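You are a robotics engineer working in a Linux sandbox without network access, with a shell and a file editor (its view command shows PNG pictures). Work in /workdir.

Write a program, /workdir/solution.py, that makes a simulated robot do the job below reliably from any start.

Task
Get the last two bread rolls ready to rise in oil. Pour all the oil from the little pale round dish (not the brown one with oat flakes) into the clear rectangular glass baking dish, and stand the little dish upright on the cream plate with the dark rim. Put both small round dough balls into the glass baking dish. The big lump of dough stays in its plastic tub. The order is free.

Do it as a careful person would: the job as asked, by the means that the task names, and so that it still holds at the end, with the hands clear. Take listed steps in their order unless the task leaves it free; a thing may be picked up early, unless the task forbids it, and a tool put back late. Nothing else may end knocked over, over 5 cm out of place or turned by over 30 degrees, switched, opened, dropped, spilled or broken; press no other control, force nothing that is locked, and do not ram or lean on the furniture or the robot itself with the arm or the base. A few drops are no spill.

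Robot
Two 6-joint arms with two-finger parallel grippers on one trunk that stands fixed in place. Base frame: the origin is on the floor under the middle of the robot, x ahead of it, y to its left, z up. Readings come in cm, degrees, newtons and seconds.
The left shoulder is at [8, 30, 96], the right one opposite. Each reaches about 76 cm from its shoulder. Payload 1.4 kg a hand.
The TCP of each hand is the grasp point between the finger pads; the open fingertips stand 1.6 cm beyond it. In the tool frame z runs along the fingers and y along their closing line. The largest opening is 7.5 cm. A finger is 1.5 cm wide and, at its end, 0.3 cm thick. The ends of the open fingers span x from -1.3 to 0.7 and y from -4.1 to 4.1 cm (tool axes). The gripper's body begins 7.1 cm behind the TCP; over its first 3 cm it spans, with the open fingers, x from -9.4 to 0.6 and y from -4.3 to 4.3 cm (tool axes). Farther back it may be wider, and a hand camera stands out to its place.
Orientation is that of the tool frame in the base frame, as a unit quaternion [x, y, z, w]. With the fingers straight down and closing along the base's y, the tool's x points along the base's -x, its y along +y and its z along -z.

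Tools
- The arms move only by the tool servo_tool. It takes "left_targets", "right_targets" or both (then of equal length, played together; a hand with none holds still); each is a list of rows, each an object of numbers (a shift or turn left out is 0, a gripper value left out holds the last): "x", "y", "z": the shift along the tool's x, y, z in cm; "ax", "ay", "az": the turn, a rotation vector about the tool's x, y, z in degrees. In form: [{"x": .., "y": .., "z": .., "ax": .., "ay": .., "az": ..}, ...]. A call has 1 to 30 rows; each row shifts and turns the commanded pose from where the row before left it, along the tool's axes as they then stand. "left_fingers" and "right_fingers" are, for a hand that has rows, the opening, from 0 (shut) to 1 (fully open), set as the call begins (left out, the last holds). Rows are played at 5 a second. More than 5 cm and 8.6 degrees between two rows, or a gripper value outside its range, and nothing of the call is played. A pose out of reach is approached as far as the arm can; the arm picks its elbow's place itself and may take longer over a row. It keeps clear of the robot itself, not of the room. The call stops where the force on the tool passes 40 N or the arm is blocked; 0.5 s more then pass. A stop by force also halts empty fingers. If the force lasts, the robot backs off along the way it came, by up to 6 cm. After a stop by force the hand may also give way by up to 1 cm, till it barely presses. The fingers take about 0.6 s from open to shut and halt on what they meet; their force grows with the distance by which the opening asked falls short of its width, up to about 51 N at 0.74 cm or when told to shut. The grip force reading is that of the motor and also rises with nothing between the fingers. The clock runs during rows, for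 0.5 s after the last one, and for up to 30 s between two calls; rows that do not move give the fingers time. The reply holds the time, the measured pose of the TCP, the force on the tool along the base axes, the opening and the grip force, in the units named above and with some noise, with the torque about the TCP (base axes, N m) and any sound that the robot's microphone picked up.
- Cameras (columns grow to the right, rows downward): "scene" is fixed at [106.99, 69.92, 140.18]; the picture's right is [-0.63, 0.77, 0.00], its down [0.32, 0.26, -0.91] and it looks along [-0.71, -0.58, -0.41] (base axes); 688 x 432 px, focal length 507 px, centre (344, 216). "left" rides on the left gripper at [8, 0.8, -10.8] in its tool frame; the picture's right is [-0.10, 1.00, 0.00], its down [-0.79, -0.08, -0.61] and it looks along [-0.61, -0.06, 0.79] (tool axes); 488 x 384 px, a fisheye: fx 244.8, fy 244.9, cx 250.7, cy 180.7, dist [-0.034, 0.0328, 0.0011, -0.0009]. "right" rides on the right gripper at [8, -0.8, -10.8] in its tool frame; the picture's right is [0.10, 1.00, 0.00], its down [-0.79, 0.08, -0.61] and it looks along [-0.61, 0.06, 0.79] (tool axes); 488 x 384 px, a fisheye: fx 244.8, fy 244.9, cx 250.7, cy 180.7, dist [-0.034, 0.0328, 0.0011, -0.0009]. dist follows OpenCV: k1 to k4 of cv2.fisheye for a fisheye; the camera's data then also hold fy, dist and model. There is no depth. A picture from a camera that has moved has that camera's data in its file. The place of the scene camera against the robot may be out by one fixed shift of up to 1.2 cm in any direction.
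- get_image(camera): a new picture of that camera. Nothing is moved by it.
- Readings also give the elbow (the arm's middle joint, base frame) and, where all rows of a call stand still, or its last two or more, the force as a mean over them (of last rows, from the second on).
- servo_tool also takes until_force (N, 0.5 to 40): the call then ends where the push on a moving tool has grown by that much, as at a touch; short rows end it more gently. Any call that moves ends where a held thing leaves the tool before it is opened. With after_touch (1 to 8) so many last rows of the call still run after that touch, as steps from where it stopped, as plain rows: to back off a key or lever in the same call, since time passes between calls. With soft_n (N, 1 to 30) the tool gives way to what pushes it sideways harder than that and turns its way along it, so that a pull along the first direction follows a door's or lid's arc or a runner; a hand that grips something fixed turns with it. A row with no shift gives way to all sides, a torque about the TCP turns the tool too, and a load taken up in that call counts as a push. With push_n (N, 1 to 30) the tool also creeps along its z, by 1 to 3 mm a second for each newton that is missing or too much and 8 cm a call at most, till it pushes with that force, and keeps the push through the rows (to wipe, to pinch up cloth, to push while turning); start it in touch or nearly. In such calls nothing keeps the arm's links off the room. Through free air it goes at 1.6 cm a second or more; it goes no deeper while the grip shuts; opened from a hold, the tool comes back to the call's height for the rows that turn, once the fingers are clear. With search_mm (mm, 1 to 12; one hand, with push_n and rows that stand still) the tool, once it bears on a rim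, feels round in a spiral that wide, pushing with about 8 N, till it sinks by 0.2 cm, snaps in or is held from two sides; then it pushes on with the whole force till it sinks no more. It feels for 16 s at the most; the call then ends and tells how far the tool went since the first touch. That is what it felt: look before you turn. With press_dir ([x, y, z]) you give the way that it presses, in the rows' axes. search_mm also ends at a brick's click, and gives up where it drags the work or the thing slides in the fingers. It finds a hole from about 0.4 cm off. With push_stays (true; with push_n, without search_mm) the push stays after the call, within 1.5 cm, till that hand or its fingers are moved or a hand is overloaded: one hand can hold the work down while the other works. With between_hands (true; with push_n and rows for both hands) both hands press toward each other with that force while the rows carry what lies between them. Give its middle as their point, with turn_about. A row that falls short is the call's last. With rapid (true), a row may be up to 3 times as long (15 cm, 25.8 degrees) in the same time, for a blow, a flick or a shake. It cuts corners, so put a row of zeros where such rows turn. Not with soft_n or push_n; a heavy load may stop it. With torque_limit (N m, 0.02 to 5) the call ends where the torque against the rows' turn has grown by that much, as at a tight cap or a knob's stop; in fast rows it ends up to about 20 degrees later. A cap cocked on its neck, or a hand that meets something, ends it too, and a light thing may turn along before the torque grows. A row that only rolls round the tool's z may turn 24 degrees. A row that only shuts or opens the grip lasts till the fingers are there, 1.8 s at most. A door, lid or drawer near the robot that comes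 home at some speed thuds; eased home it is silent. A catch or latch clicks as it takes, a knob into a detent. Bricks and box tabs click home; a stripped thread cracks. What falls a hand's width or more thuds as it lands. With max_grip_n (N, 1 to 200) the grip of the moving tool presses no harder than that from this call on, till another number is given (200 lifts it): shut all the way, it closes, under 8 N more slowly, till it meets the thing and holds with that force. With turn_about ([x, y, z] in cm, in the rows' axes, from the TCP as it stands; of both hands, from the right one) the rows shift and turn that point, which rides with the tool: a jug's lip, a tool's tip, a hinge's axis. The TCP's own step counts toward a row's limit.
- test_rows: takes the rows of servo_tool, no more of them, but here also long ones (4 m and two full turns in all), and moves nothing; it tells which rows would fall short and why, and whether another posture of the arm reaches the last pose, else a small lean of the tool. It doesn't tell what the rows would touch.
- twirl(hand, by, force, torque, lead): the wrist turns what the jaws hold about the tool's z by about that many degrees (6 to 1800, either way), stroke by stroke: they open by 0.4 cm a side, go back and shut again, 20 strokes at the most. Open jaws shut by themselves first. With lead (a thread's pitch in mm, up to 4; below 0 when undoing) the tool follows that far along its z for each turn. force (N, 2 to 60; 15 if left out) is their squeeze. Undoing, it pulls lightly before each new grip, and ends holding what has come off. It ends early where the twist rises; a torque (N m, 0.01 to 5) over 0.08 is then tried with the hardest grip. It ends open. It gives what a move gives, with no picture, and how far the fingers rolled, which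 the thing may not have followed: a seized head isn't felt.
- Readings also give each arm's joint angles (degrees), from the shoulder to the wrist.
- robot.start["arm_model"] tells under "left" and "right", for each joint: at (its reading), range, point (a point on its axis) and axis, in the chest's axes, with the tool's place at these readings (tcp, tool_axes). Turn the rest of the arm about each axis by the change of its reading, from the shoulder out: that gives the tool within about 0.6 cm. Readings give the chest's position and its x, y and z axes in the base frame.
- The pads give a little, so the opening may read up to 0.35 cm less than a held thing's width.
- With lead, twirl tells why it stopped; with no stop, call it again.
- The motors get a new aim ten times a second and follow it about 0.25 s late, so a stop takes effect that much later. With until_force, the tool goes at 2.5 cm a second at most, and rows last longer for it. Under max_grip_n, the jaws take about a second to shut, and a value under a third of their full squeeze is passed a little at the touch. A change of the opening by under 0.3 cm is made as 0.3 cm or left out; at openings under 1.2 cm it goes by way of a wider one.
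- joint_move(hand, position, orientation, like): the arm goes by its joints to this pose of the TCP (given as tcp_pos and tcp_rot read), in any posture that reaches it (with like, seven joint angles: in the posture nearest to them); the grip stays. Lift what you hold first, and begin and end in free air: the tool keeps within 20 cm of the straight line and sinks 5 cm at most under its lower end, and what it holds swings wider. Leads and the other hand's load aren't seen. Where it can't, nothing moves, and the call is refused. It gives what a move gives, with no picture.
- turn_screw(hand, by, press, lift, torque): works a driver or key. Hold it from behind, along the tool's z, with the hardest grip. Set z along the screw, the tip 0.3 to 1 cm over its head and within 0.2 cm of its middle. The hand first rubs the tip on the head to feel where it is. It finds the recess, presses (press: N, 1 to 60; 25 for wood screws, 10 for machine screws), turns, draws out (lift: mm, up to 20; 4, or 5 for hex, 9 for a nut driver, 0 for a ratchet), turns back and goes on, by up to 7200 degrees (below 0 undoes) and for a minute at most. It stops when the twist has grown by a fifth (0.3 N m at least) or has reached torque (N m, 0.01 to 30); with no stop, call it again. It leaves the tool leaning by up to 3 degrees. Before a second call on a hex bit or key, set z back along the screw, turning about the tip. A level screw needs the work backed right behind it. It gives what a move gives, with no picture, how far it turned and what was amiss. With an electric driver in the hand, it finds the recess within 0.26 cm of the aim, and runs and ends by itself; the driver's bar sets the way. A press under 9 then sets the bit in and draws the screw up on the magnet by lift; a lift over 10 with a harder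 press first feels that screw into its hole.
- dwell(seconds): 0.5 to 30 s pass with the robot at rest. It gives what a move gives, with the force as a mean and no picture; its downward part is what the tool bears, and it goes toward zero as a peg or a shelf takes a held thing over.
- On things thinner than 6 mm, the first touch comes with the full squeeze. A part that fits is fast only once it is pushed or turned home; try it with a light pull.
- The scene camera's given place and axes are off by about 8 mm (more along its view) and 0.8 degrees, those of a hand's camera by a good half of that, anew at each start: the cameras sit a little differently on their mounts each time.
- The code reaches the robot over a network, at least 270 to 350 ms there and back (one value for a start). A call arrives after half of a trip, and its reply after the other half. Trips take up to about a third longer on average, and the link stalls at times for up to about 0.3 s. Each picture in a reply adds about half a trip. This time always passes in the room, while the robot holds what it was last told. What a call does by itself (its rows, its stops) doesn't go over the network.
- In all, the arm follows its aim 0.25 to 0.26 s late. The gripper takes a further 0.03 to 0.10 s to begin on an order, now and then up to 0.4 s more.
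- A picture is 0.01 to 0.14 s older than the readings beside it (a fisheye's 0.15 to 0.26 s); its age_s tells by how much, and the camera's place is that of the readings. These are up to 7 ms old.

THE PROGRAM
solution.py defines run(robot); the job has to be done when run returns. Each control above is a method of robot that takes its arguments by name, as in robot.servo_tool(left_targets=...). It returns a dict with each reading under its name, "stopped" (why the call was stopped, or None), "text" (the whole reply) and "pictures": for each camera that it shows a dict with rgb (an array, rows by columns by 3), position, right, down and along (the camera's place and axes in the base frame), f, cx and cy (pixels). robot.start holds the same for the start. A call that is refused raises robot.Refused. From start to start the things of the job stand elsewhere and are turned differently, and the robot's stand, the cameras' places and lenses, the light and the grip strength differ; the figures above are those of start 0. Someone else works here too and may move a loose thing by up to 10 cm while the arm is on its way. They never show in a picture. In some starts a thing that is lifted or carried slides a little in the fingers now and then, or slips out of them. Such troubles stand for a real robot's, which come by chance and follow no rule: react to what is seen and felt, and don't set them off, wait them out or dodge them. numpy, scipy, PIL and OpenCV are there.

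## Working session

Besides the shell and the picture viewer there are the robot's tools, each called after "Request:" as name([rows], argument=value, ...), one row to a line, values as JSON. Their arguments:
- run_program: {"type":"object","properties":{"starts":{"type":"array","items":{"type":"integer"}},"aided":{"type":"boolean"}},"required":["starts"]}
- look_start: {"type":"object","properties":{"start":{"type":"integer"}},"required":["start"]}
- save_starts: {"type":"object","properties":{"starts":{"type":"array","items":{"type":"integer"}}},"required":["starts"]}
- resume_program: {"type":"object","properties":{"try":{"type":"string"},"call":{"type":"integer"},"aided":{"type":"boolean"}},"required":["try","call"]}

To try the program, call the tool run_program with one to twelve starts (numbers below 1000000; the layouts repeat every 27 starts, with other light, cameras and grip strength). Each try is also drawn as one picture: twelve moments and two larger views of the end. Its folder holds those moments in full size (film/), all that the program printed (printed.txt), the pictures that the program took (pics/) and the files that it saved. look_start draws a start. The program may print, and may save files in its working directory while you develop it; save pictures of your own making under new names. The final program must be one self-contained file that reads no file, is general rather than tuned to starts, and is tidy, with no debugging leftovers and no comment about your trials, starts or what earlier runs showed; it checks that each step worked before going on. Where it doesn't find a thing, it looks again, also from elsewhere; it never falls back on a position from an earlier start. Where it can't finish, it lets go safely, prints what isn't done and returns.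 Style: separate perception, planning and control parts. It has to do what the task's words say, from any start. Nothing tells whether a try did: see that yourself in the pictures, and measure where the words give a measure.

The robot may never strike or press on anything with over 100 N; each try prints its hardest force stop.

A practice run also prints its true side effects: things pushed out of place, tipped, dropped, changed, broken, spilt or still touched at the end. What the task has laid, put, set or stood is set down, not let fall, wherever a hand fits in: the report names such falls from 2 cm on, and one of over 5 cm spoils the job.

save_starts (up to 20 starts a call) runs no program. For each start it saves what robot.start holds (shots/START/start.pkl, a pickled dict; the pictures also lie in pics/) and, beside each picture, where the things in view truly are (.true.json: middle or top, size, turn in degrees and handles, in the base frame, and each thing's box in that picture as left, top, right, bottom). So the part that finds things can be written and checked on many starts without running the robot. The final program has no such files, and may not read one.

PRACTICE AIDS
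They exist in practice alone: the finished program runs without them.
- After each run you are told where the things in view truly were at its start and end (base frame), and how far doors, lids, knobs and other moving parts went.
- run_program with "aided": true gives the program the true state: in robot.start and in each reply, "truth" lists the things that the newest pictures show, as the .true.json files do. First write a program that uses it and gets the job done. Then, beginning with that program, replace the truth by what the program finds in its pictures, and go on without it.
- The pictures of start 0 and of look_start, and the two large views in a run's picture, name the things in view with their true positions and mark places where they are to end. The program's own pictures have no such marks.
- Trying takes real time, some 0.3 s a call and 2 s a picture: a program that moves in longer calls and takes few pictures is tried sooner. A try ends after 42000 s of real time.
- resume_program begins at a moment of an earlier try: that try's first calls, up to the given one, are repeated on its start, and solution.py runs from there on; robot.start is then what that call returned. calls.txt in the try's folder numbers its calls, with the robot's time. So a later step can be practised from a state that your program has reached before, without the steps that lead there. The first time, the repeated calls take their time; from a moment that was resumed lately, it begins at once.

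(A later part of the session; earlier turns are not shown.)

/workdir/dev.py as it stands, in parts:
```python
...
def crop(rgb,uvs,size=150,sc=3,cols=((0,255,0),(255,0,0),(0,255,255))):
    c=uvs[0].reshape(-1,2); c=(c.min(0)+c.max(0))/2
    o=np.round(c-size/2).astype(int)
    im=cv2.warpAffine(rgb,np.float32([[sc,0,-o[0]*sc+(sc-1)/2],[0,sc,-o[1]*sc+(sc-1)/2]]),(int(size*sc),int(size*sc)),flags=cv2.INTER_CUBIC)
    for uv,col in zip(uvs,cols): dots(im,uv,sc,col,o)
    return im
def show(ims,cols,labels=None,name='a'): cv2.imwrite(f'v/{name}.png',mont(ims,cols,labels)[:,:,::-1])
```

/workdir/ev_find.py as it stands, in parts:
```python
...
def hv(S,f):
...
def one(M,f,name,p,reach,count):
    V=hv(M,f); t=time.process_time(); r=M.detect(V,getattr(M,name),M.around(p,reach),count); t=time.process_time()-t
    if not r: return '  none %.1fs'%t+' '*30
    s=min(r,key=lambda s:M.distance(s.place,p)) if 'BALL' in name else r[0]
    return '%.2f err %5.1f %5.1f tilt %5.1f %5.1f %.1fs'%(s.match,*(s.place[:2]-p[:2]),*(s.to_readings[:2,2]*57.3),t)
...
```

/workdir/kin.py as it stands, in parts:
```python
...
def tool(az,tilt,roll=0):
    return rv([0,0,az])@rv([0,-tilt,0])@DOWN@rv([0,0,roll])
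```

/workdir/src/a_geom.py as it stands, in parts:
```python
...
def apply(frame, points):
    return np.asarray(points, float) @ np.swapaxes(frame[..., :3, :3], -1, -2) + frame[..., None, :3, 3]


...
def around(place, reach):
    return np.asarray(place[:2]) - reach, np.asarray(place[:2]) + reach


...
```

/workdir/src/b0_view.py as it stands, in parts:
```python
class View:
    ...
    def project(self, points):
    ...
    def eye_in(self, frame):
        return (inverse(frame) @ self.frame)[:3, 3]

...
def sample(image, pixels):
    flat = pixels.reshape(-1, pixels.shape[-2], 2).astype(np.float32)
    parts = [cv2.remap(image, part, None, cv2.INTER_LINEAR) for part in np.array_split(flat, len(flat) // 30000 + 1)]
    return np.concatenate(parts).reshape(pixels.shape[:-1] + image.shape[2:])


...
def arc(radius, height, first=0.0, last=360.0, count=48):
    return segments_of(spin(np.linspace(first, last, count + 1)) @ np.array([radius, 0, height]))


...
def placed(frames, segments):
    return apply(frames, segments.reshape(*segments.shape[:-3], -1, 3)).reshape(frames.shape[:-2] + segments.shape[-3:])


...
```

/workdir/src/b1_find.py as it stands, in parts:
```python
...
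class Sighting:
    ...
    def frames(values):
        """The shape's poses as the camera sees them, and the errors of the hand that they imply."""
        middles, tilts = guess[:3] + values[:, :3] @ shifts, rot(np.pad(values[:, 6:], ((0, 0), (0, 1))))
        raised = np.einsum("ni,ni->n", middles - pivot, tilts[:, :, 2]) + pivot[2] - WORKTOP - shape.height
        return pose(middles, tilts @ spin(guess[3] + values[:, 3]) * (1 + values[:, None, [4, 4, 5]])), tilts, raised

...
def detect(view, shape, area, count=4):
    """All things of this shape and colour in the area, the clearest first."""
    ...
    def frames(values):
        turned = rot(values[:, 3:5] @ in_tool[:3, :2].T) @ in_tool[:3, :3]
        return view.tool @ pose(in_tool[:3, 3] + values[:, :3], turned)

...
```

```bash
cd /workdir && cat > t3.py <<'E'
from ev_find import *
def go(tags,name,key,reach,count):
    print('==',tags,name)
    for f in frames('0*',tags,['left','right']):
        if key not in f['T']: continue
        p=np.array(f['T'][key]['centre'])
        if p[2]<80: continue
        print('%-14s %3d'%(f['run'],f['i']),one(O,f,name,p,reach,count),'|',one(S,f,name,p,reach,count))
if sys.argv[1]=='a':
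    go(['bowl_hover','pick_bowl.spot'],'BOWL','bowl',4,2)
    go(['plate_check','check_bowl.look_down_on'],'BOWL','bowl',13,3)
else:
    go(['plate_hover','stand_bowl_on_plate.spot'],'PLATE','plate',4,2)
    go(['plate_check','check_bowl.look_down_on'],'PLATE','plate',13,3)
    go(['survey_glass'],'GLASS','glass',16,4)
E
python t3.py a > /tmp/a.txt 2>&1 & python t3.py b > /tmp/b.txt 2>&1; wait; cat /tmp/a.txt /tmp/b.txt
```

```text
== ['bowl_hover', 'pick_bowl.spot'] BOWL
007_start0      11 0.81 err   0.9   1.3 tilt   0.3  -0.7 0.1s | 0.81 err   0.9   1.3 tilt   0.2  -0.7 0.2s
007_start10     12 0.83 err  -0.0   0.0 tilt  -3.0   0.3 0.1s | 0.83 err   0.0  -0.1 tilt  -2.5  -0.3 0.2s
007_start14     12 0.87 err   0.2   0.4 tilt   0.6   2.8 0.1s | 0.88 err   0.2   0.4 tilt   0.8   2.7 0.2s
007_start17     12 0.83 err  -0.1   0.1 tilt  -1.0  -0.8 0.1s | 0.82 err  -0.1   0.0 tilt  -0.9  -0.9 0.2s
007_start19     12 0.80 err   0.0   0.0 tilt  -2.1  -1.9 0.1s | 0.80 err   0.0   0.0 tilt  -2.1  -1.8 0.2s
007_start2      12 0.76 err   0.1   0.1 tilt  -0.4   6.2 0.1s | 0.76 err   0.1   0.1 tilt  -0.7   6.1 0.2s
007_start22     11 0.80 err  -0.1  -0.2 tilt  -1.6  -2.1 0.1s | 0.80 err  -0.1  -0.2 tilt  -1.6  -1.9 0.2s
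007_start3      10 0.79 err   0.1  -0.1 tilt  -1.9  -0.5 0.1s | 0.79 err   0.2  -0.1 tilt  -1.7  -0.6 0.2s
012_start0      13 0.82 err   0.8   1.2 tilt  -1.2  -1.5 0.1s | 0.82 err   0.8   1.2 tilt  -1.1  -1.4 0.1s
012_start22     14 0.88 err  -0.0   0.2 tilt   0.5   1.3 0.1s | 0.88 err  -0.0   0.2 tilt   0.4   1.2 0.1s
013_start0      13 0.83 err   0.8   1.2 tilt  -0.9  -1.5 0.1s | 0.83 err   0.8   1.2 tilt  -0.9  -1.4 0.2s
013_start17     13 0.83 err   0.4  -0.1 tilt  -2.1  -1.2 0.1s | 0.82 err   0.4  -0.1 tilt  -2.2  -1.1 0.2s
013_start22     14 0.88 err  -0.1   0.1 tilt   0.3   1.1 0.1s | 0.88 err  -0.1   0.1 tilt   0.4   1.2 0.1s
013_start3      14 0.65 err  -0.2  -4.2 tilt  -0.6   1.5 0.1s | 0.83 err  -1.4  -0.4 tilt  -2.0   4.8 0.2s
013_start3      18 0.61 err  -0.2  -2.9 tilt  -0.7   3.6 0.1s | 0.78 err  -1.2  -0.4 tilt  -1.6   4.8 0.1s
013_start3      38 0.65 err  -0.2  -4.1 tilt  -0.7   1.0 0.1s | 0.81 err  -1.4  -0.3 tilt  -1.9   4.7 0.1s
013_start3      42 0.62 err  -0.2  -3.1 tilt  -1.0   3.6 0.1s | 0.82 err  -1.2  -0.5 tilt  -1.8   4.8 0.1s
013_start3      62 0.65 err  -0.4  -4.2 tilt  -1.7   1.1 0.1s | 0.81 err  -1.4  -0.4 tilt  -2.2   4.7 0.1s
013_start3      66 0.60 err  -0.4  -3.0 tilt  -1.7   3.2 0.1s | 0.79 err  -1.3  -0.5 tilt  -2.1   4.7 0.2s
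013_start3      86 0.80 err  -1.3  -0.4 tilt  -2.1   4.9 0.1s | 0.81 err  -1.3  -0.4 tilt  -2.1   4.9 0.2s
013_start3      90 0.62 err  -0.3  -3.0 tilt  -2.0   3.1 0.1s | 0.79 err  -1.2  -0.5 tilt  -2.1   5.0 0.2s
013_start3     111 0.81 err  -1.4  -0.4 tilt  -1.9   5.0 0.1s | 0.81 err  -1.4  -0.4 tilt  -2.2   4.8 0.2s
== ['plate_check', 'check_bowl.look_down_on'] BOWL
007_start0      45 0.79 err  -1.0  -0.3 tilt  -2.0  -4.6 0.2s | 0.79 err  -1.0  -0.4 tilt  -2.1  -4.8 0.3s
007_start10     47 0.66 err   1.0   0.4 tilt  -0.8  -2.5 0.2s | 0.66 err   1.0   0.4 tilt  -0.7  -2.4 0.3s
007_start14     46 0.79 err   0.6  -0.4 tilt   1.4   0.5 0.2s | 0.79 err   0.6  -0.4 tilt   1.4   0.3 0.3s
007_start17     48 0.68 err   1.3  -1.1 tilt  -0.7  -1.4 0.2s | 0.68 err   1.4  -1.0 tilt  -0.6  -1.5 0.3s
007_start19     46 0.72 err   1.1   0.1 tilt  -0.1  -2.6 0.2s | 0.72 err   1.1   0.0 tilt  -0.2  -2.6 0.3s
007_start2      48 0.66 err  -1.9  -0.8 tilt  -8.4  -1.3 0.2s | 0.66 err  -1.9  -0.9 tilt  -8.4  -1.7 0.3s
007_start22     47 0.66 err   0.9   0.1 tilt  -1.1  -3.4 0.2s | 0.66 err   1.0   0.1 tilt  -1.1  -3.4 0.3s
007_start3      43 0.65 err   0.6   0.3 tilt  -1.5  -1.5 0.2s | 0.65 err   0.6   0.3 tilt  -1.6  -1.4 0.3s
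012_start0      48 0.83 err   0.6   0.0 tilt   1.7  -1.8 0.2s | 0.83 err   0.6   0.0 tilt   1.8  -1.9 0.3s
012_start22     55 0.68 err   0.6   0.3 tilt  -1.7  -2.7 0.2s | 0.68 err   0.6   0.3 tilt  -2.0  -2.8 0.3s
013_start0      48 0.81 err   0.7   0.2 tilt   1.7  -1.2 0.2s | 0.81 err   0.7   0.1 tilt   1.7  -1.3 0.3s
013_start17     56 0.75 err   0.9  -0.3 tilt  -1.5  -0.8 0.2s | 0.75 err   0.9  -0.4 tilt  -1.5  -1.0 0.3s
== ['plate_hover', 'stand_bowl_on_plate.spot'] PLATE
007_start0      38 0.77 err   0.8   0.3 tilt   2.9  -0.2 0.1s | 0.77 err   0.8   0.3 tilt   3.0  -0.3 0.1s
007_start10     38 0.66 err   0.3  -0.1 tilt  -0.5   0.1 0.1s | 0.66 err   0.3  -0.1 tilt  -0.5   0.1 0.1s
007_start14     39 0.66 err   0.5   0.1 tilt   1.5   1.7 0.1s | 0.66 err   0.4   0.1 tilt   1.5   1.8 0.1s
007_start17     39 0.54 err   0.3  -0.0 tilt   0.5  -0.9 0.1s | 0.54 err   0.3  -0.1 tilt   0.5  -1.0 0.1s
007_start19     39 0.66 err   0.5  -0.2 tilt  -0.5  -2.1 0.1s | 0.66 err   0.5  -0.2 tilt  -0.5  -2.1 0.1s
007_start2      39 0.55 err   0.3  -0.4 tilt  -1.0   4.4 0.1s |   none 0.1s                              
007_start22     38 0.61 err   0.3  -0.0 tilt  -0.9  -1.0 0.1s | 0.61 err   0.3  -0.0 tilt  -0.8  -1.1 0.1s
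007_start3      36 0.69 err   0.4  -0.0 tilt  -0.6  -0.0 0.1s | 0.69 err   0.4   0.0 tilt  -0.6  -0.0 0.1s
012_start0      41 0.76 err   0.8   0.2 tilt   3.1  -0.1 0.1s | 0.76 err   0.8   0.2 tilt   3.1  -0.1 0.1s
012_start22     43 0.64 err   0.3  -0.0 tilt   0.7   0.7 0.1s | 0.64 err   0.3  -0.0 tilt   0.6   0.8 0.1s
012_start22     47 0.56 err   0.3   0.0 tilt   0.7   0.9 0.1s | 0.57 err   0.3   0.0 tilt   0.6   1.0 0.1s
013_start0      40 0.75 err   0.7   0.2 tilt   3.2  -0.0 0.1s | 0.75 err   0.7   0.2 tilt   3.2  -0.1 0.1s
013_start17     46 0.67 err   0.7   0.0 tilt  -0.4  -0.4 0.1s | 0.67 err   0.7   0.0 tilt  -0.4  -0.5 0.1s
== ['plate_check', 'check_bowl.look_down_on'] PLATE
007_start0      45 0.89 err   0.7   0.5 tilt   3.1  -0.8 0.2s | 0.89 err   0.8   0.6 tilt   3.2  -0.8 0.2s
007_start10     47 0.93 err   0.2   0.8 tilt  -0.5  -0.2 0.2s | 0.93 err   0.2   0.8 tilt  -0.5  -0.5 0.2s
007_start14     46 0.92 err   0.2   0.1 tilt   1.6   1.7 0.2s | 0.92 err   0.2   0.2 tilt   1.7   1.8 0.2s
007_start17     48 0.92 err   0.7  -0.8 tilt   0.1   0.4 0.2s | 0.92 err   0.7  -0.8 tilt   0.2   0.5 0.2s
007_start19     46 0.94 err   0.3   0.2 tilt  -0.6  -1.7 0.2s | 0.94 err   0.3   0.2 tilt  -0.6  -1.8 0.2s
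007_start2      48 0.89 err   0.5   0.2 tilt  -0.3   3.2 0.2s | 0.89 err   0.5   0.2 tilt  -0.4   3.3 0.2s
007_start22     47 0.91 err   0.2   0.4 tilt  -1.0  -1.4 0.2s | 0.91 err   0.3   0.4 tilt  -0.9  -1.4 0.2s
007_start3      43 0.93 err   0.3   0.3 tilt  -0.6  -0.4 0.2s | 0.93 err   0.3   0.3 tilt  -0.5  -0.3 0.2s
012_start0      48 0.89 err   0.8   0.4 tilt   3.1  -0.7 0.2s | 0.89 err   0.8   0.4 tilt   3.1  -0.6 0.2s
012_start22     55 0.93 err   0.3   0.4 tilt  -0.7  -1.2 0.2s | 0.93 err   0.2   0.4 tilt  -0.8  -1.1 0.2s
013_start0      48 0.89 err   0.9   0.6 tilt   3.3  -0.6 0.2s | 0.89 err   0.9   0.6 tilt   3.2  -0.6 0.2s
013_start17     56 0.93 err   0.6  -0.4 tilt  -0.1   0.0 0.2s | 0.93 err   0.6  -0.3 tilt   0.0   0.1 0.2s
== ['survey_glass'] GLASS
007_start0       3   none 0.4s                               | 0.57 err   0.4   0.9 tilt   3.4   2.1 0.9s
007_start10      5 0.70 err   0.4  -1.2 tilt   1.9  -0.3 0.4s | 0.70 err   0.4  -1.2 tilt   1.9  -0.3 1.0s
007_start14      4 0.58 err   0.7   0.2 tilt   1.7   2.8 0.5s | 0.58 err   0.7   0.2 tilt   1.7   2.7 1.0s
007_start17      5 0.58 err   0.3  -0.7 tilt  -0.4  -0.7 0.5s | 0.58 err   0.9   1.7 tilt   2.4   4.3 1.0s
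007_start19      5 0.61 err   0.8  -0.3 tilt   1.2   4.9 0.4s | 0.61 err   0.8  -0.3 tilt   1.1   5.0 0.9s
007_start2       4 0.51 err   1.3   0.3 tilt   0.7   0.8 0.4s | 0.51 err   1.3   0.2 tilt   0.8   0.5 1.0s
007_start22      4 0.53 err   0.3   0.4 tilt   2.0   1.8 0.4s | 0.53 err   0.1   0.7 tilt   0.9   1.4 0.9s
007_start3       3   none 0.4s                               |   none 0.9s                              
```

```bash
cd /workdir && cat > t4.py <<'E'
from ev_find import *
def go(tags,pairs,reach,count,inside,runs='0*'):
    print('==',tags)
    for f in frames(runs,tags,['left','right']):
        V=hv(S,f); g=f['T']['glass']['centre']
        bs=[np.array(b['centre']) for b in f['T']['balls'] if (abs(b['centre'][2]-92.1)<0.25 if inside else abs(b['centre'][2]-91.5)<0.2)]
        bs=sorted(bs,key=lambda b:np.linalg.norm(b-V.tool[:3,3]))[:1 if reach<10 else 2]
        for p in bs: print('%-11s %3d'%(f['run'],f['i']),' | '.join((lambda r:r[:20] if 'none' not in r else 'none'+' '*16)(one(M,f,name,p,reach,count)) for M,name in pairs))
if sys.argv[1]=='a':
    go(['lay_ball_in_glass.spot'],[(O,'BALL'),(S,'BALL'),(S,'SQUEEZED_BALL')],4,2,True)
    go(['survey_after'],[(O,'BALL'),(S,'BALL'),(S,'SQUEEZED_BALL')],12,5,True)
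else:
    go(['ball_hover','ball_near','pick_ball.spot'],[(O,'BALL'),(S,'BALL'),(S,'SQUEEZED_BALL')],4,2,False)
E
python t4.py a > /tmp/a.txt 2>&1 & python t4.py b > /tmp/b.txt 2>&1; wait; cat /tmp/a.txt /tmp/b.txt
```

```text
== ['lay_ball_in_glass.spot']
012_start22 135 0.50 err   0.1  -0.1 | 0.50 err   0.1  -0.1 | 0.53 err  -0.9   0.1
013_start0   76 0.56 err  -0.8  -0.0 | 0.56 err  -0.8  -0.0 | 0.61 err  -1.3   0.0
013_start0  102 0.69 err  -0.9  -0.3 | 0.69 err  -0.9  -0.3 | 0.73 err  -1.4  -0.2
013_start17  89 none                 | none                 | 0.55 err   1.2  -0.2
013_start22 205 0.57 err  -0.6   0.0 | 0.57 err  -0.6   0.0 | 0.59 err  -1.0   0.1
013_start22 231 0.50 err  -0.2   0.0 | none                 | 0.60 err  -0.6   0.2
== ['survey_after']
007_start0   66 0.74 err  -3.0   0.2 | 0.74 err  -3.0   0.2 | 0.76 err  -4.0   0.2
007_start0   86 0.50 err  -2.4  -0.4 | 0.50 err  -2.3  -0.4 | 0.51 err  -2.8  -0.5
007_start0   86 0.73 err  -2.9   0.2 | 0.73 err  -2.8   0.1 | 0.74 err  -4.0   0.2
007_start10  71 0.82 err   0.0  -0.7 | 0.82 err   0.1  -0.7 | 0.83 err  -0.4  -0.5
007_start10  90 0.83 err   0.1  -0.7 | 0.83 err   0.0  -0.7 | 0.84 err  -0.5  -0.4
007_start10  90 0.53 err   1.6  -2.1 | 0.53 err   1.6  -2.1 | 0.53 err   0.6  -1.5
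007_start14  67 0.51 err  -0.3  -0.6 | 0.51 err  -0.3  -0.6 | 0.53 err  -0.7  -0.5
007_start14  86 0.56 err  -0.4  -0.6 | 0.55 err  -0.3  -0.7 | 0.57 err  -0.6  -0.6
007_start14  86 0.60 err  -0.8  -0.7 | 0.60 err  -0.7  -0.7 | 0.65 err  -1.3  -0.6
007_start17  70 0.80 err   0.8   0.2 | 0.80 err   0.7   0.2 | 0.81 err   0.4   0.4
007_start17  90 0.82 err   0.8   0.2 | 0.82 err   0.8   0.1 | 0.83 err   0.4   0.3
007_start17  90 0.82 err  -9.1  -1.6 | 0.82 err  -9.0  -1.6 | 0.83 err  -9.5  -1.5
007_start19  68 0.63 err   1.2  -2.1 | 0.63 err   1.2  -2.0 | 0.65 err   0.8  -1.7
007_start19  87 0.58 err   1.1  -2.0 | 0.58 err   1.1  -2.0 | 0.59 err   1.0  -1.8
007_start19  87 0.61 err   3.8  -3.6 | 0.61 err   3.7  -3.6 | 0.67 err   1.5  -2.1
007_start2   70 0.83 err   1.9  -0.2 | 0.83 err   1.9  -0.2 | 0.86 err   1.4  -0.2
007_start2   88 0.84 err   1.9  -0.2 | 0.84 err   1.7  -0.1 | 0.87 err   1.5  -0.2
007_start2   88 0.60 err   2.8   0.3 | 0.60 err   3.0   0.3 | 0.58 err   2.3   0.4
007_start22  69 0.69 err  -0.0  -0.0 | 0.69 err  -0.0  -0.0 | 0.73 err  -0.6   0.2
007_start22  90 0.63 err  -0.5   0.1 | 0.64 err  -0.2  -0.0 | 0.68 err  -0.5   0.2
007_start22 111 0.65 err  -0.2   0.0 | 0.65 err  -0.1   0.0 | 0.68 err  -0.7   0.2
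007_start22 111 0.60 err  -0.5   0.2 | 0.60 err  -0.4   0.1 | 0.59 err  -1.1   0.3
007_start3   66 0.76 err   2.9  -2.2 | 0.76 err   2.8  -2.2 | 0.79 err   2.6  -2.2
007_start3   84 0.79 err   2.8  -2.2 | 0.79 err   2.9  -2.3 | 0.81 err   2.7  -2.2
007_start3  105 0.81 err   2.9  -2.2 | 0.81 err   2.9  -2.2 | 0.83 err   2.6  -2.1
007_start3  123 0.81 err   2.7  -2.2 | 0.81 err   2.8  -2.2 | 0.84 err   2.7  -2.2
007_start3  141 0.80 err   2.8  -2.2 | 0.80 err   2.9  -2.3 | 0.82 err   2.6  -2.2
== ['ball_hover', 'ball_near', 'pick_ball.spot']
007_start0   50 0.83 err  -0.6  -1.0 | 0.83 err  -0.6  -1.0 | 0.82 err  -1.1  -1.2
007_start0   52 0.79 err  -0.4  -0.9 | 0.81 err  -0.5  -0.9 | 0.81 err  -1.1  -1.2
007_start0   69 0.78 err  -1.5  -1.3 | 0.78 err  -1.4  -1.3 | 0.78 err  -2.0  -1.5
007_start0   71 0.76 err  -0.3  -0.8 | 0.76 err  -0.3  -0.8 | 0.75 err  -1.2  -1.1
007_start10  53 0.81 err  -0.2   0.0 | 0.81 err  -0.2   0.0 | 0.81 err  -0.5  -0.4
007_start10  55 0.79 err  -0.3  -0.1 | 0.80 err  -0.2   0.0 | 0.80 err  -0.6  -0.4
007_start10  74 0.71 err  -0.4   0.4 | 0.71 err  -0.4   0.4 | 0.70 err  -1.0   0.6
007_start10  76 0.54 err  -0.6   0.3 | 0.54 err  -0.9   0.4 | 0.57 err  -1.5   0.6
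007_start14  51 0.83 err  -0.1  -0.3 | 0.83 err  -0.1  -0.3 | 0.82 err  -0.5  -0.5
007_start14  53 0.82 err  -0.2  -0.2 | 0.82 err  -0.2  -0.2 | 0.82 err  -0.7  -0.5
007_start14  70 0.79 err  -0.5  -0.6 | 0.79 err  -0.6  -0.6 | 0.79 err  -1.0  -0.7
007_start14  72 0.81 err  -0.7  -0.4 | 0.81 err  -0.5  -0.4 | 0.80 err  -1.4  -0.6
007_start17  54 0.82 err  -0.0   0.4 | 0.82 err   0.1   0.6 | 0.82 err  -0.3   0.1
007_start17  56 0.77 err  -0.1   0.3 | 0.77 err  -0.0   0.3 | 0.78 err  -0.5  -0.3
007_start17  73 0.65 err   0.0   0.7 | 0.65 err  -0.0   0.8 | 0.65 err  -0.5   1.1
007_start17  75 0.62 err  -0.4   0.6 | 0.62 err  -0.4   0.6 | 0.65 err  -1.3   1.3
007_start19  52 0.78 err   0.3  -0.2 | 0.78 err   0.4  -0.2 | 0.80 err  -0.0  -0.1
007_start19  54 0.73 err   0.1   0.0 | 0.73 err   0.2   0.0 | 0.76 err  -0.4   0.1
007_start19  71 0.75 err   0.1  -0.1 | 0.75 err   0.2  -0.1 | 0.76 err  -0.3  -0.0
007_start19  73 0.71 err  -0.0  -0.0 | 0.71 err  -0.0   0.0 | 0.72 err  -0.6   0.1
007_start2   53 0.77 err   0.5   0.6 | 0.77 err   0.5   0.6 | 0.79 err   0.3   0.2
007_start2   55 0.70 err   0.3   0.8 | 0.70 err   0.3   0.8 | 0.69 err   0.1   0.2
007_start2   73 0.64 err  -0.7   0.2 | 0.64 err  -0.8   0.2 | 0.66 err  -1.3   0.4
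007_start2   75 0.56 err  -1.1   0.5 | 0.56 err  -1.1   0.5 | 0.56 err  -1.7   0.8
007_start22  53 0.80 err  -0.3  -0.0 | 0.80 err  -0.3   0.0 | 0.81 err  -0.6  -0.3
007_start22  55 0.75 err  -0.2   0.0 | 0.75 err  -0.2   0.0 | 0.76 err  -0.5  -0.3
007_start22  72 0.74 err  -0.7   0.4 | 0.74 err  -0.7   0.4 | 0.73 err  -1.2   0.9
007_start22  74 0.72 err  -0.7   0.6 | 0.72 err  -0.7   0.6 | 0.73 err  -1.5   1.3
007_start22  93 0.61 err  -0.2   0.2 | 0.61 err  -0.3   0.3 | 0.59 err  -0.9   1.0
007_start22  95 0.65 err  -0.6   0.8 | 0.65 err  -0.6   0.8 | 0.62 err  -1.2   1.4
007_start3   49 0.82 err   1.0   0.6 | 0.83 err   1.0   0.6 | 0.82 err   0.6   0.5
007_start3   51 0.81 err   0.5   0.7 | 0.82 err   0.6   0.7 | 0.81 err   0.1   0.6
007_start3   69 0.67 err   2.4   0.7 | 0.68 err   2.4   0.7 | 0.70 err   2.6   0.7
007_start3   71 0.74 err   0.8   0.6 | 0.74 err   0.8   0.6 | 0.74 err   0.5   0.5
007_start3   87 0.58 err   2.4   0.6 | 0.58 err   2.5   0.7 | 0.66 err   1.4   0.5
007_start3   89 0.57 err   1.5   0.6 | 0.57 err   1.4   0.6 | 0.68 err   0.3   0.5
007_start3  108 0.56 err   2.2   0.5 | 0.56 err   2.2   0.5 | 0.66 err   1.2   0.4
007_start3  110 0.53 err   0.9   0.5 | 0.53 err   0.9   0.5 | 0.65 err   0.2   0.4
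007_start3  126 0.55 err   2.0   0.1 | 0.55 err   2.1   0.1 | 0.55 err   1.2   0.4
007_start3  128 0.59 err   1.1   0.2 | 0.59 err   1.2   0.2 | 0.57 err   0.3   0.4
012_start0   56 0.85 err  -0.5  -1.3 | 0.85 err  -0.4  -1.2 | 0.86 err  -0.7  -1.7
012_start0   60 0.74 err  -0.3  -1.2 | 0.73 err  -0.4  -1.2 | 0.74 err  -0.8  -1.8
012_start0   78 0.80 err  -1.2  -1.1 | 0.80 err  -1.2  -1.1 | 0.79 err  -1.9  -1.3
012_start0   83 0.76 err  -0.3  -1.1 | 0.76 err  -0.3  -1.1 | 0.77 err  -1.2  -1.3
012_start0   99 0.71 err  -3.1  -1.3 | 0.71 err  -3.2  -1.3 | 0.71 err  -3.8  -1.2
012_start0  105 0.65 err  -0.7  -1.8 | 0.65 err  -0.6  -1.8 | 0.64 err  -1.2  -2.5
012_start0  113 0.74 err  -2.6  -1.4 | 0.74 err  -2.5  -1.4 | 0.75 err  -3.1  -1.4
012_start0  118 0.59 err  -0.9  -0.9 | 0.59 err  -0.9  -0.9 | 0.60 err  -1.9  -0.8
012_start0  135 0.69 err  -4.0  -1.6 | 0.69 err  -4.1  -1.6 | 0.75 err  -4.6  -1.5
012_start0  141 0.52 err  -1.2  -2.0 | 0.52 err  -1.1  -2.0 | 0.52 err  -1.9  -2.9
012_start0  149 0.67 err  -2.5  -1.8 | 0.67 err  -2.6  -1.8 | 0.71 err  -2.9  -1.9
012_start0  153 0.65 err  -2.5  -1.4 | 0.65 err  -2.3  -1.5 | 0.71 err  -2.7  -1.4
012_start0  159 0.57 err  -1.3  -2.2 | 0.57 err  -1.2  -2.1 | 0.57 err  -2.0  -3.3
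012_start0  175 none                 | none                 | none                
012_start0  181 0.53 err  -1.9  -2.3 | 0.53 err  -1.7  -2.1 | 0.53 err  -2.5  -3.0
012_start0  189 0.66 err  -2.6  -1.3 | 0.66 err  -2.8  -1.3 | 0.68 err  -3.2  -1.2
012_start0  193 0.54 err  -2.3  -1.0 | 0.54 err  -2.3  -1.1 | 0.59 err  -2.8  -0.9
012_start22  63 0.69 err  -1.2   0.5 | 0.69 err  -1.1   0.5 | 0.71 err  -2.0   1.0
012_start22  67 0.67 err  -0.9   0.3 | 0.67 err  -0.9   0.3 | 0.68 err  -1.6   0.8
012_start22  87 0.58 err  -0.7   0.3 | 0.58 err  -0.9   0.4 | 0.63 err  -1.5   0.8
012_start22  92 0.48 err   0.4  -0.6 | 0.48 err   0.3  -0.5 | none                
012_start22 111 0.50 err  -1.2   0.6 | 0.51 err  -0.4  -0.1 | 0.59 err  -1.6   0.8
012_start22 115 0.51 err  -0.5  -0.2 | 0.51 err  -0.4  -0.3 | 0.57 err  -1.1   0.4
012_start22 120 0.48 err  -0.3   0.1 | 0.49 err   0.1  -0.2 | 0.50 err  -1.1   0.7
012_start22 146 0.82 err  -0.2   0.1 | 0.82 err  -0.2   0.1 | 0.82 err  -0.4  -0.3
012_start22 151 0.78 err  -0.2   0.0 | 0.78 err  -0.2   0.0 | 0.80 err  -0.3  -0.4
012_start22 172 0.57 err  -0.2  -0.2 | 0.57 err  -0.2  -0.4 | 0.76 err  -0.4  -0.6
012_start22 176 0.52 err  -0.2  -0.1 | 0.52 err  -0.1  -0.0 | 0.63 err  -0.4  -0.4
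012_start22 197 0.48 err   0.0  -0.4 | 0.48 err  -0.0  -0.4 | 0.59 err  -0.4  -0.8
012_start22 208 0.49 err   0.1  -0.5 | 0.49 err   0.1  -0.5 | 0.60 err  -0.2  -0.8
012_start22 212 0.49 err  -0.2  -0.1 | 0.49 err  -0.2  -0.1 | 0.59 err  -0.4  -0.8
012_start22 223 0.50 err   0.0  -0.6 | 0.50 err   0.1  -0.5 | 0.60 err  -0.4  -0.8
012_start22 227 none                 | none                 | 0.60 err  -0.4  -0.8
013_start0   56 0.82 err  -0.8  -1.3 | 0.82 err  -0.8  -1.3 | 0.82 err  -1.4  -1.5
013_start0   59 0.76 err  -0.4  -1.1 | 0.76 err  -0.5  -1.2 | 0.76 err  -1.3  -1.5
013_start0   83 0.80 err  -0.8  -1.3 | 0.80 err  -0.8  -1.3 | 0.80 err  -1.5  -1.5
013_start0   86 0.81 err  -0.5  -1.2 | 0.81 err  -0.5  -1.2 | 0.82 err  -1.3  -1.4
013_start17  64 0.67 err   0.6   0.4 | 0.67 err   0.6   0.4 | 0.67 err   0.1   1.1
013_start17  68 0.65 err   0.2   0.4 | 0.65 err   0.3   0.3 | 0.64 err  -0.3   1.4
013_start17  97 0.56 err  -0.0   0.4 | 0.56 err  -0.0   0.4 | 0.55 err  -1.1   0.7
013_start17 101 0.63 err  -0.6   0.5 | 0.63 err  -0.7   0.5 | 0.63 err  -1.8   0.8
013_start22 184 0.76 err  -0.7   0.5 | 0.76 err  -0.7   0.5 | 0.76 err  -1.3   1.2
013_start22 188 0.60 err  -0.8   0.7 | 0.60 err  -0.8   0.7 | 0.58 err  -1.5   1.6
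013_start22 212 0.83 err  -0.2  -0.1 | 0.83 err  -0.2  -0.2 | 0.82 err  -0.3  -0.5
013_start22 215 0.84 err  -0.1  -0.1 | 0.84 err  -0.1   0.0 | 0.84 err  -0.3  -0.6
```

```bash
cd /workdir && cat > t5.py <<'E'
from ev_find import *
ims=[];lab=[]
def stats(V,s):
    F=s.frame
    eye=V.eye_in(F); 
    mid=np.concatenate([S.arc(r,-2.2,count=12)[:,0] for r in(.4,.8,1.2)])
    toward=np.degrees(np.arctan2(eye[1],eye[0]))
    wall=S.arc(3.8,-0.45,toward+110,toward+250,24)[:,0]
    a=np.median(S.sample(V.lab,V.project(S.apply(F,mid))),0); b=np.median(S.sample(V.lab,V.project(S.apply(F,wall))),0)
    return a[0]/b[0],a[1:]-b[1:]*a[0]/b[0]
for tags in (['survey_bowl'],['plate_check','check_bowl.look_down_on']):
  for f in frames('0*',tags,['left','right']):
    V=hv(S,f); p=np.array(f['T']['bowl']['centre']); r=S.detect(V,S.BOWL,S.around(p,6),2)
    if not r: continue
    print(f['run'],f['tag'],*stats(V,r[0])); ims.append(crop(V.rgb,[V.project(S.placed(r[0].frame,S.arc(4.2,0)))[:0].reshape(0,2,2) if 0 else V.project(S.placed(r[0].frame,S.arc(4.2,0,count=4)))],110,2,cols=()))
show(ims,8)
E
python t5.py
```

```text
007_start0 survey_bowl 0.86064625 [-3.92  2.  ]
007_start10 survey_bowl 0.8929928 [-3.65  3.35]
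007_start14 survey_bowl 0.90320706 [-3.86  3.62]
007_start17 survey_bowl 0.8777558 [-3.89  3.35]
007_start19 survey_bowl 0.8653835 [-3.73  4.25]
007_start2 survey_bowl 0.9514299 [-3.58  1.53]
007_start22 survey_bowl 1.0614916 [-3.74  2.42]
007_start3 survey_bowl 0.92902356 [-4.05  3.6 ]
007_start0 plate_check 1.056021 [ 0.64 -5.71]
007_start10 plate_check 1.1087637 [ 0.94 -8.23]
007_start14 plate_check 1.0312104 [ 0.58 -5.6 ]
007_start17 plate_check 1.1713669 [ 0.68 -7.99]
007_start19 plate_check 1.0779977 [ 1.21 -7.46]
007_start2 plate_check 1.0500029 [ 0.49 -5.62]
007_start22 plate_check 1.135835 [ 0.42 -8.55]
007_start3 plate_check 1.2143515 [ 0.22 -9.71]
012_start0 check_bowl.look_down_on 1.0610464 [ 0.22 -6.52]
012_start22 check_bowl.look_down_on 1.1972921 [ 0.72 -8.79]
013_start0 check_bowl.look_down_on 1.053435 [ 0.31 -7.39]
013_start17 check_bowl.look_down_on 1.1958948 [ 0.71 -7.74]
```

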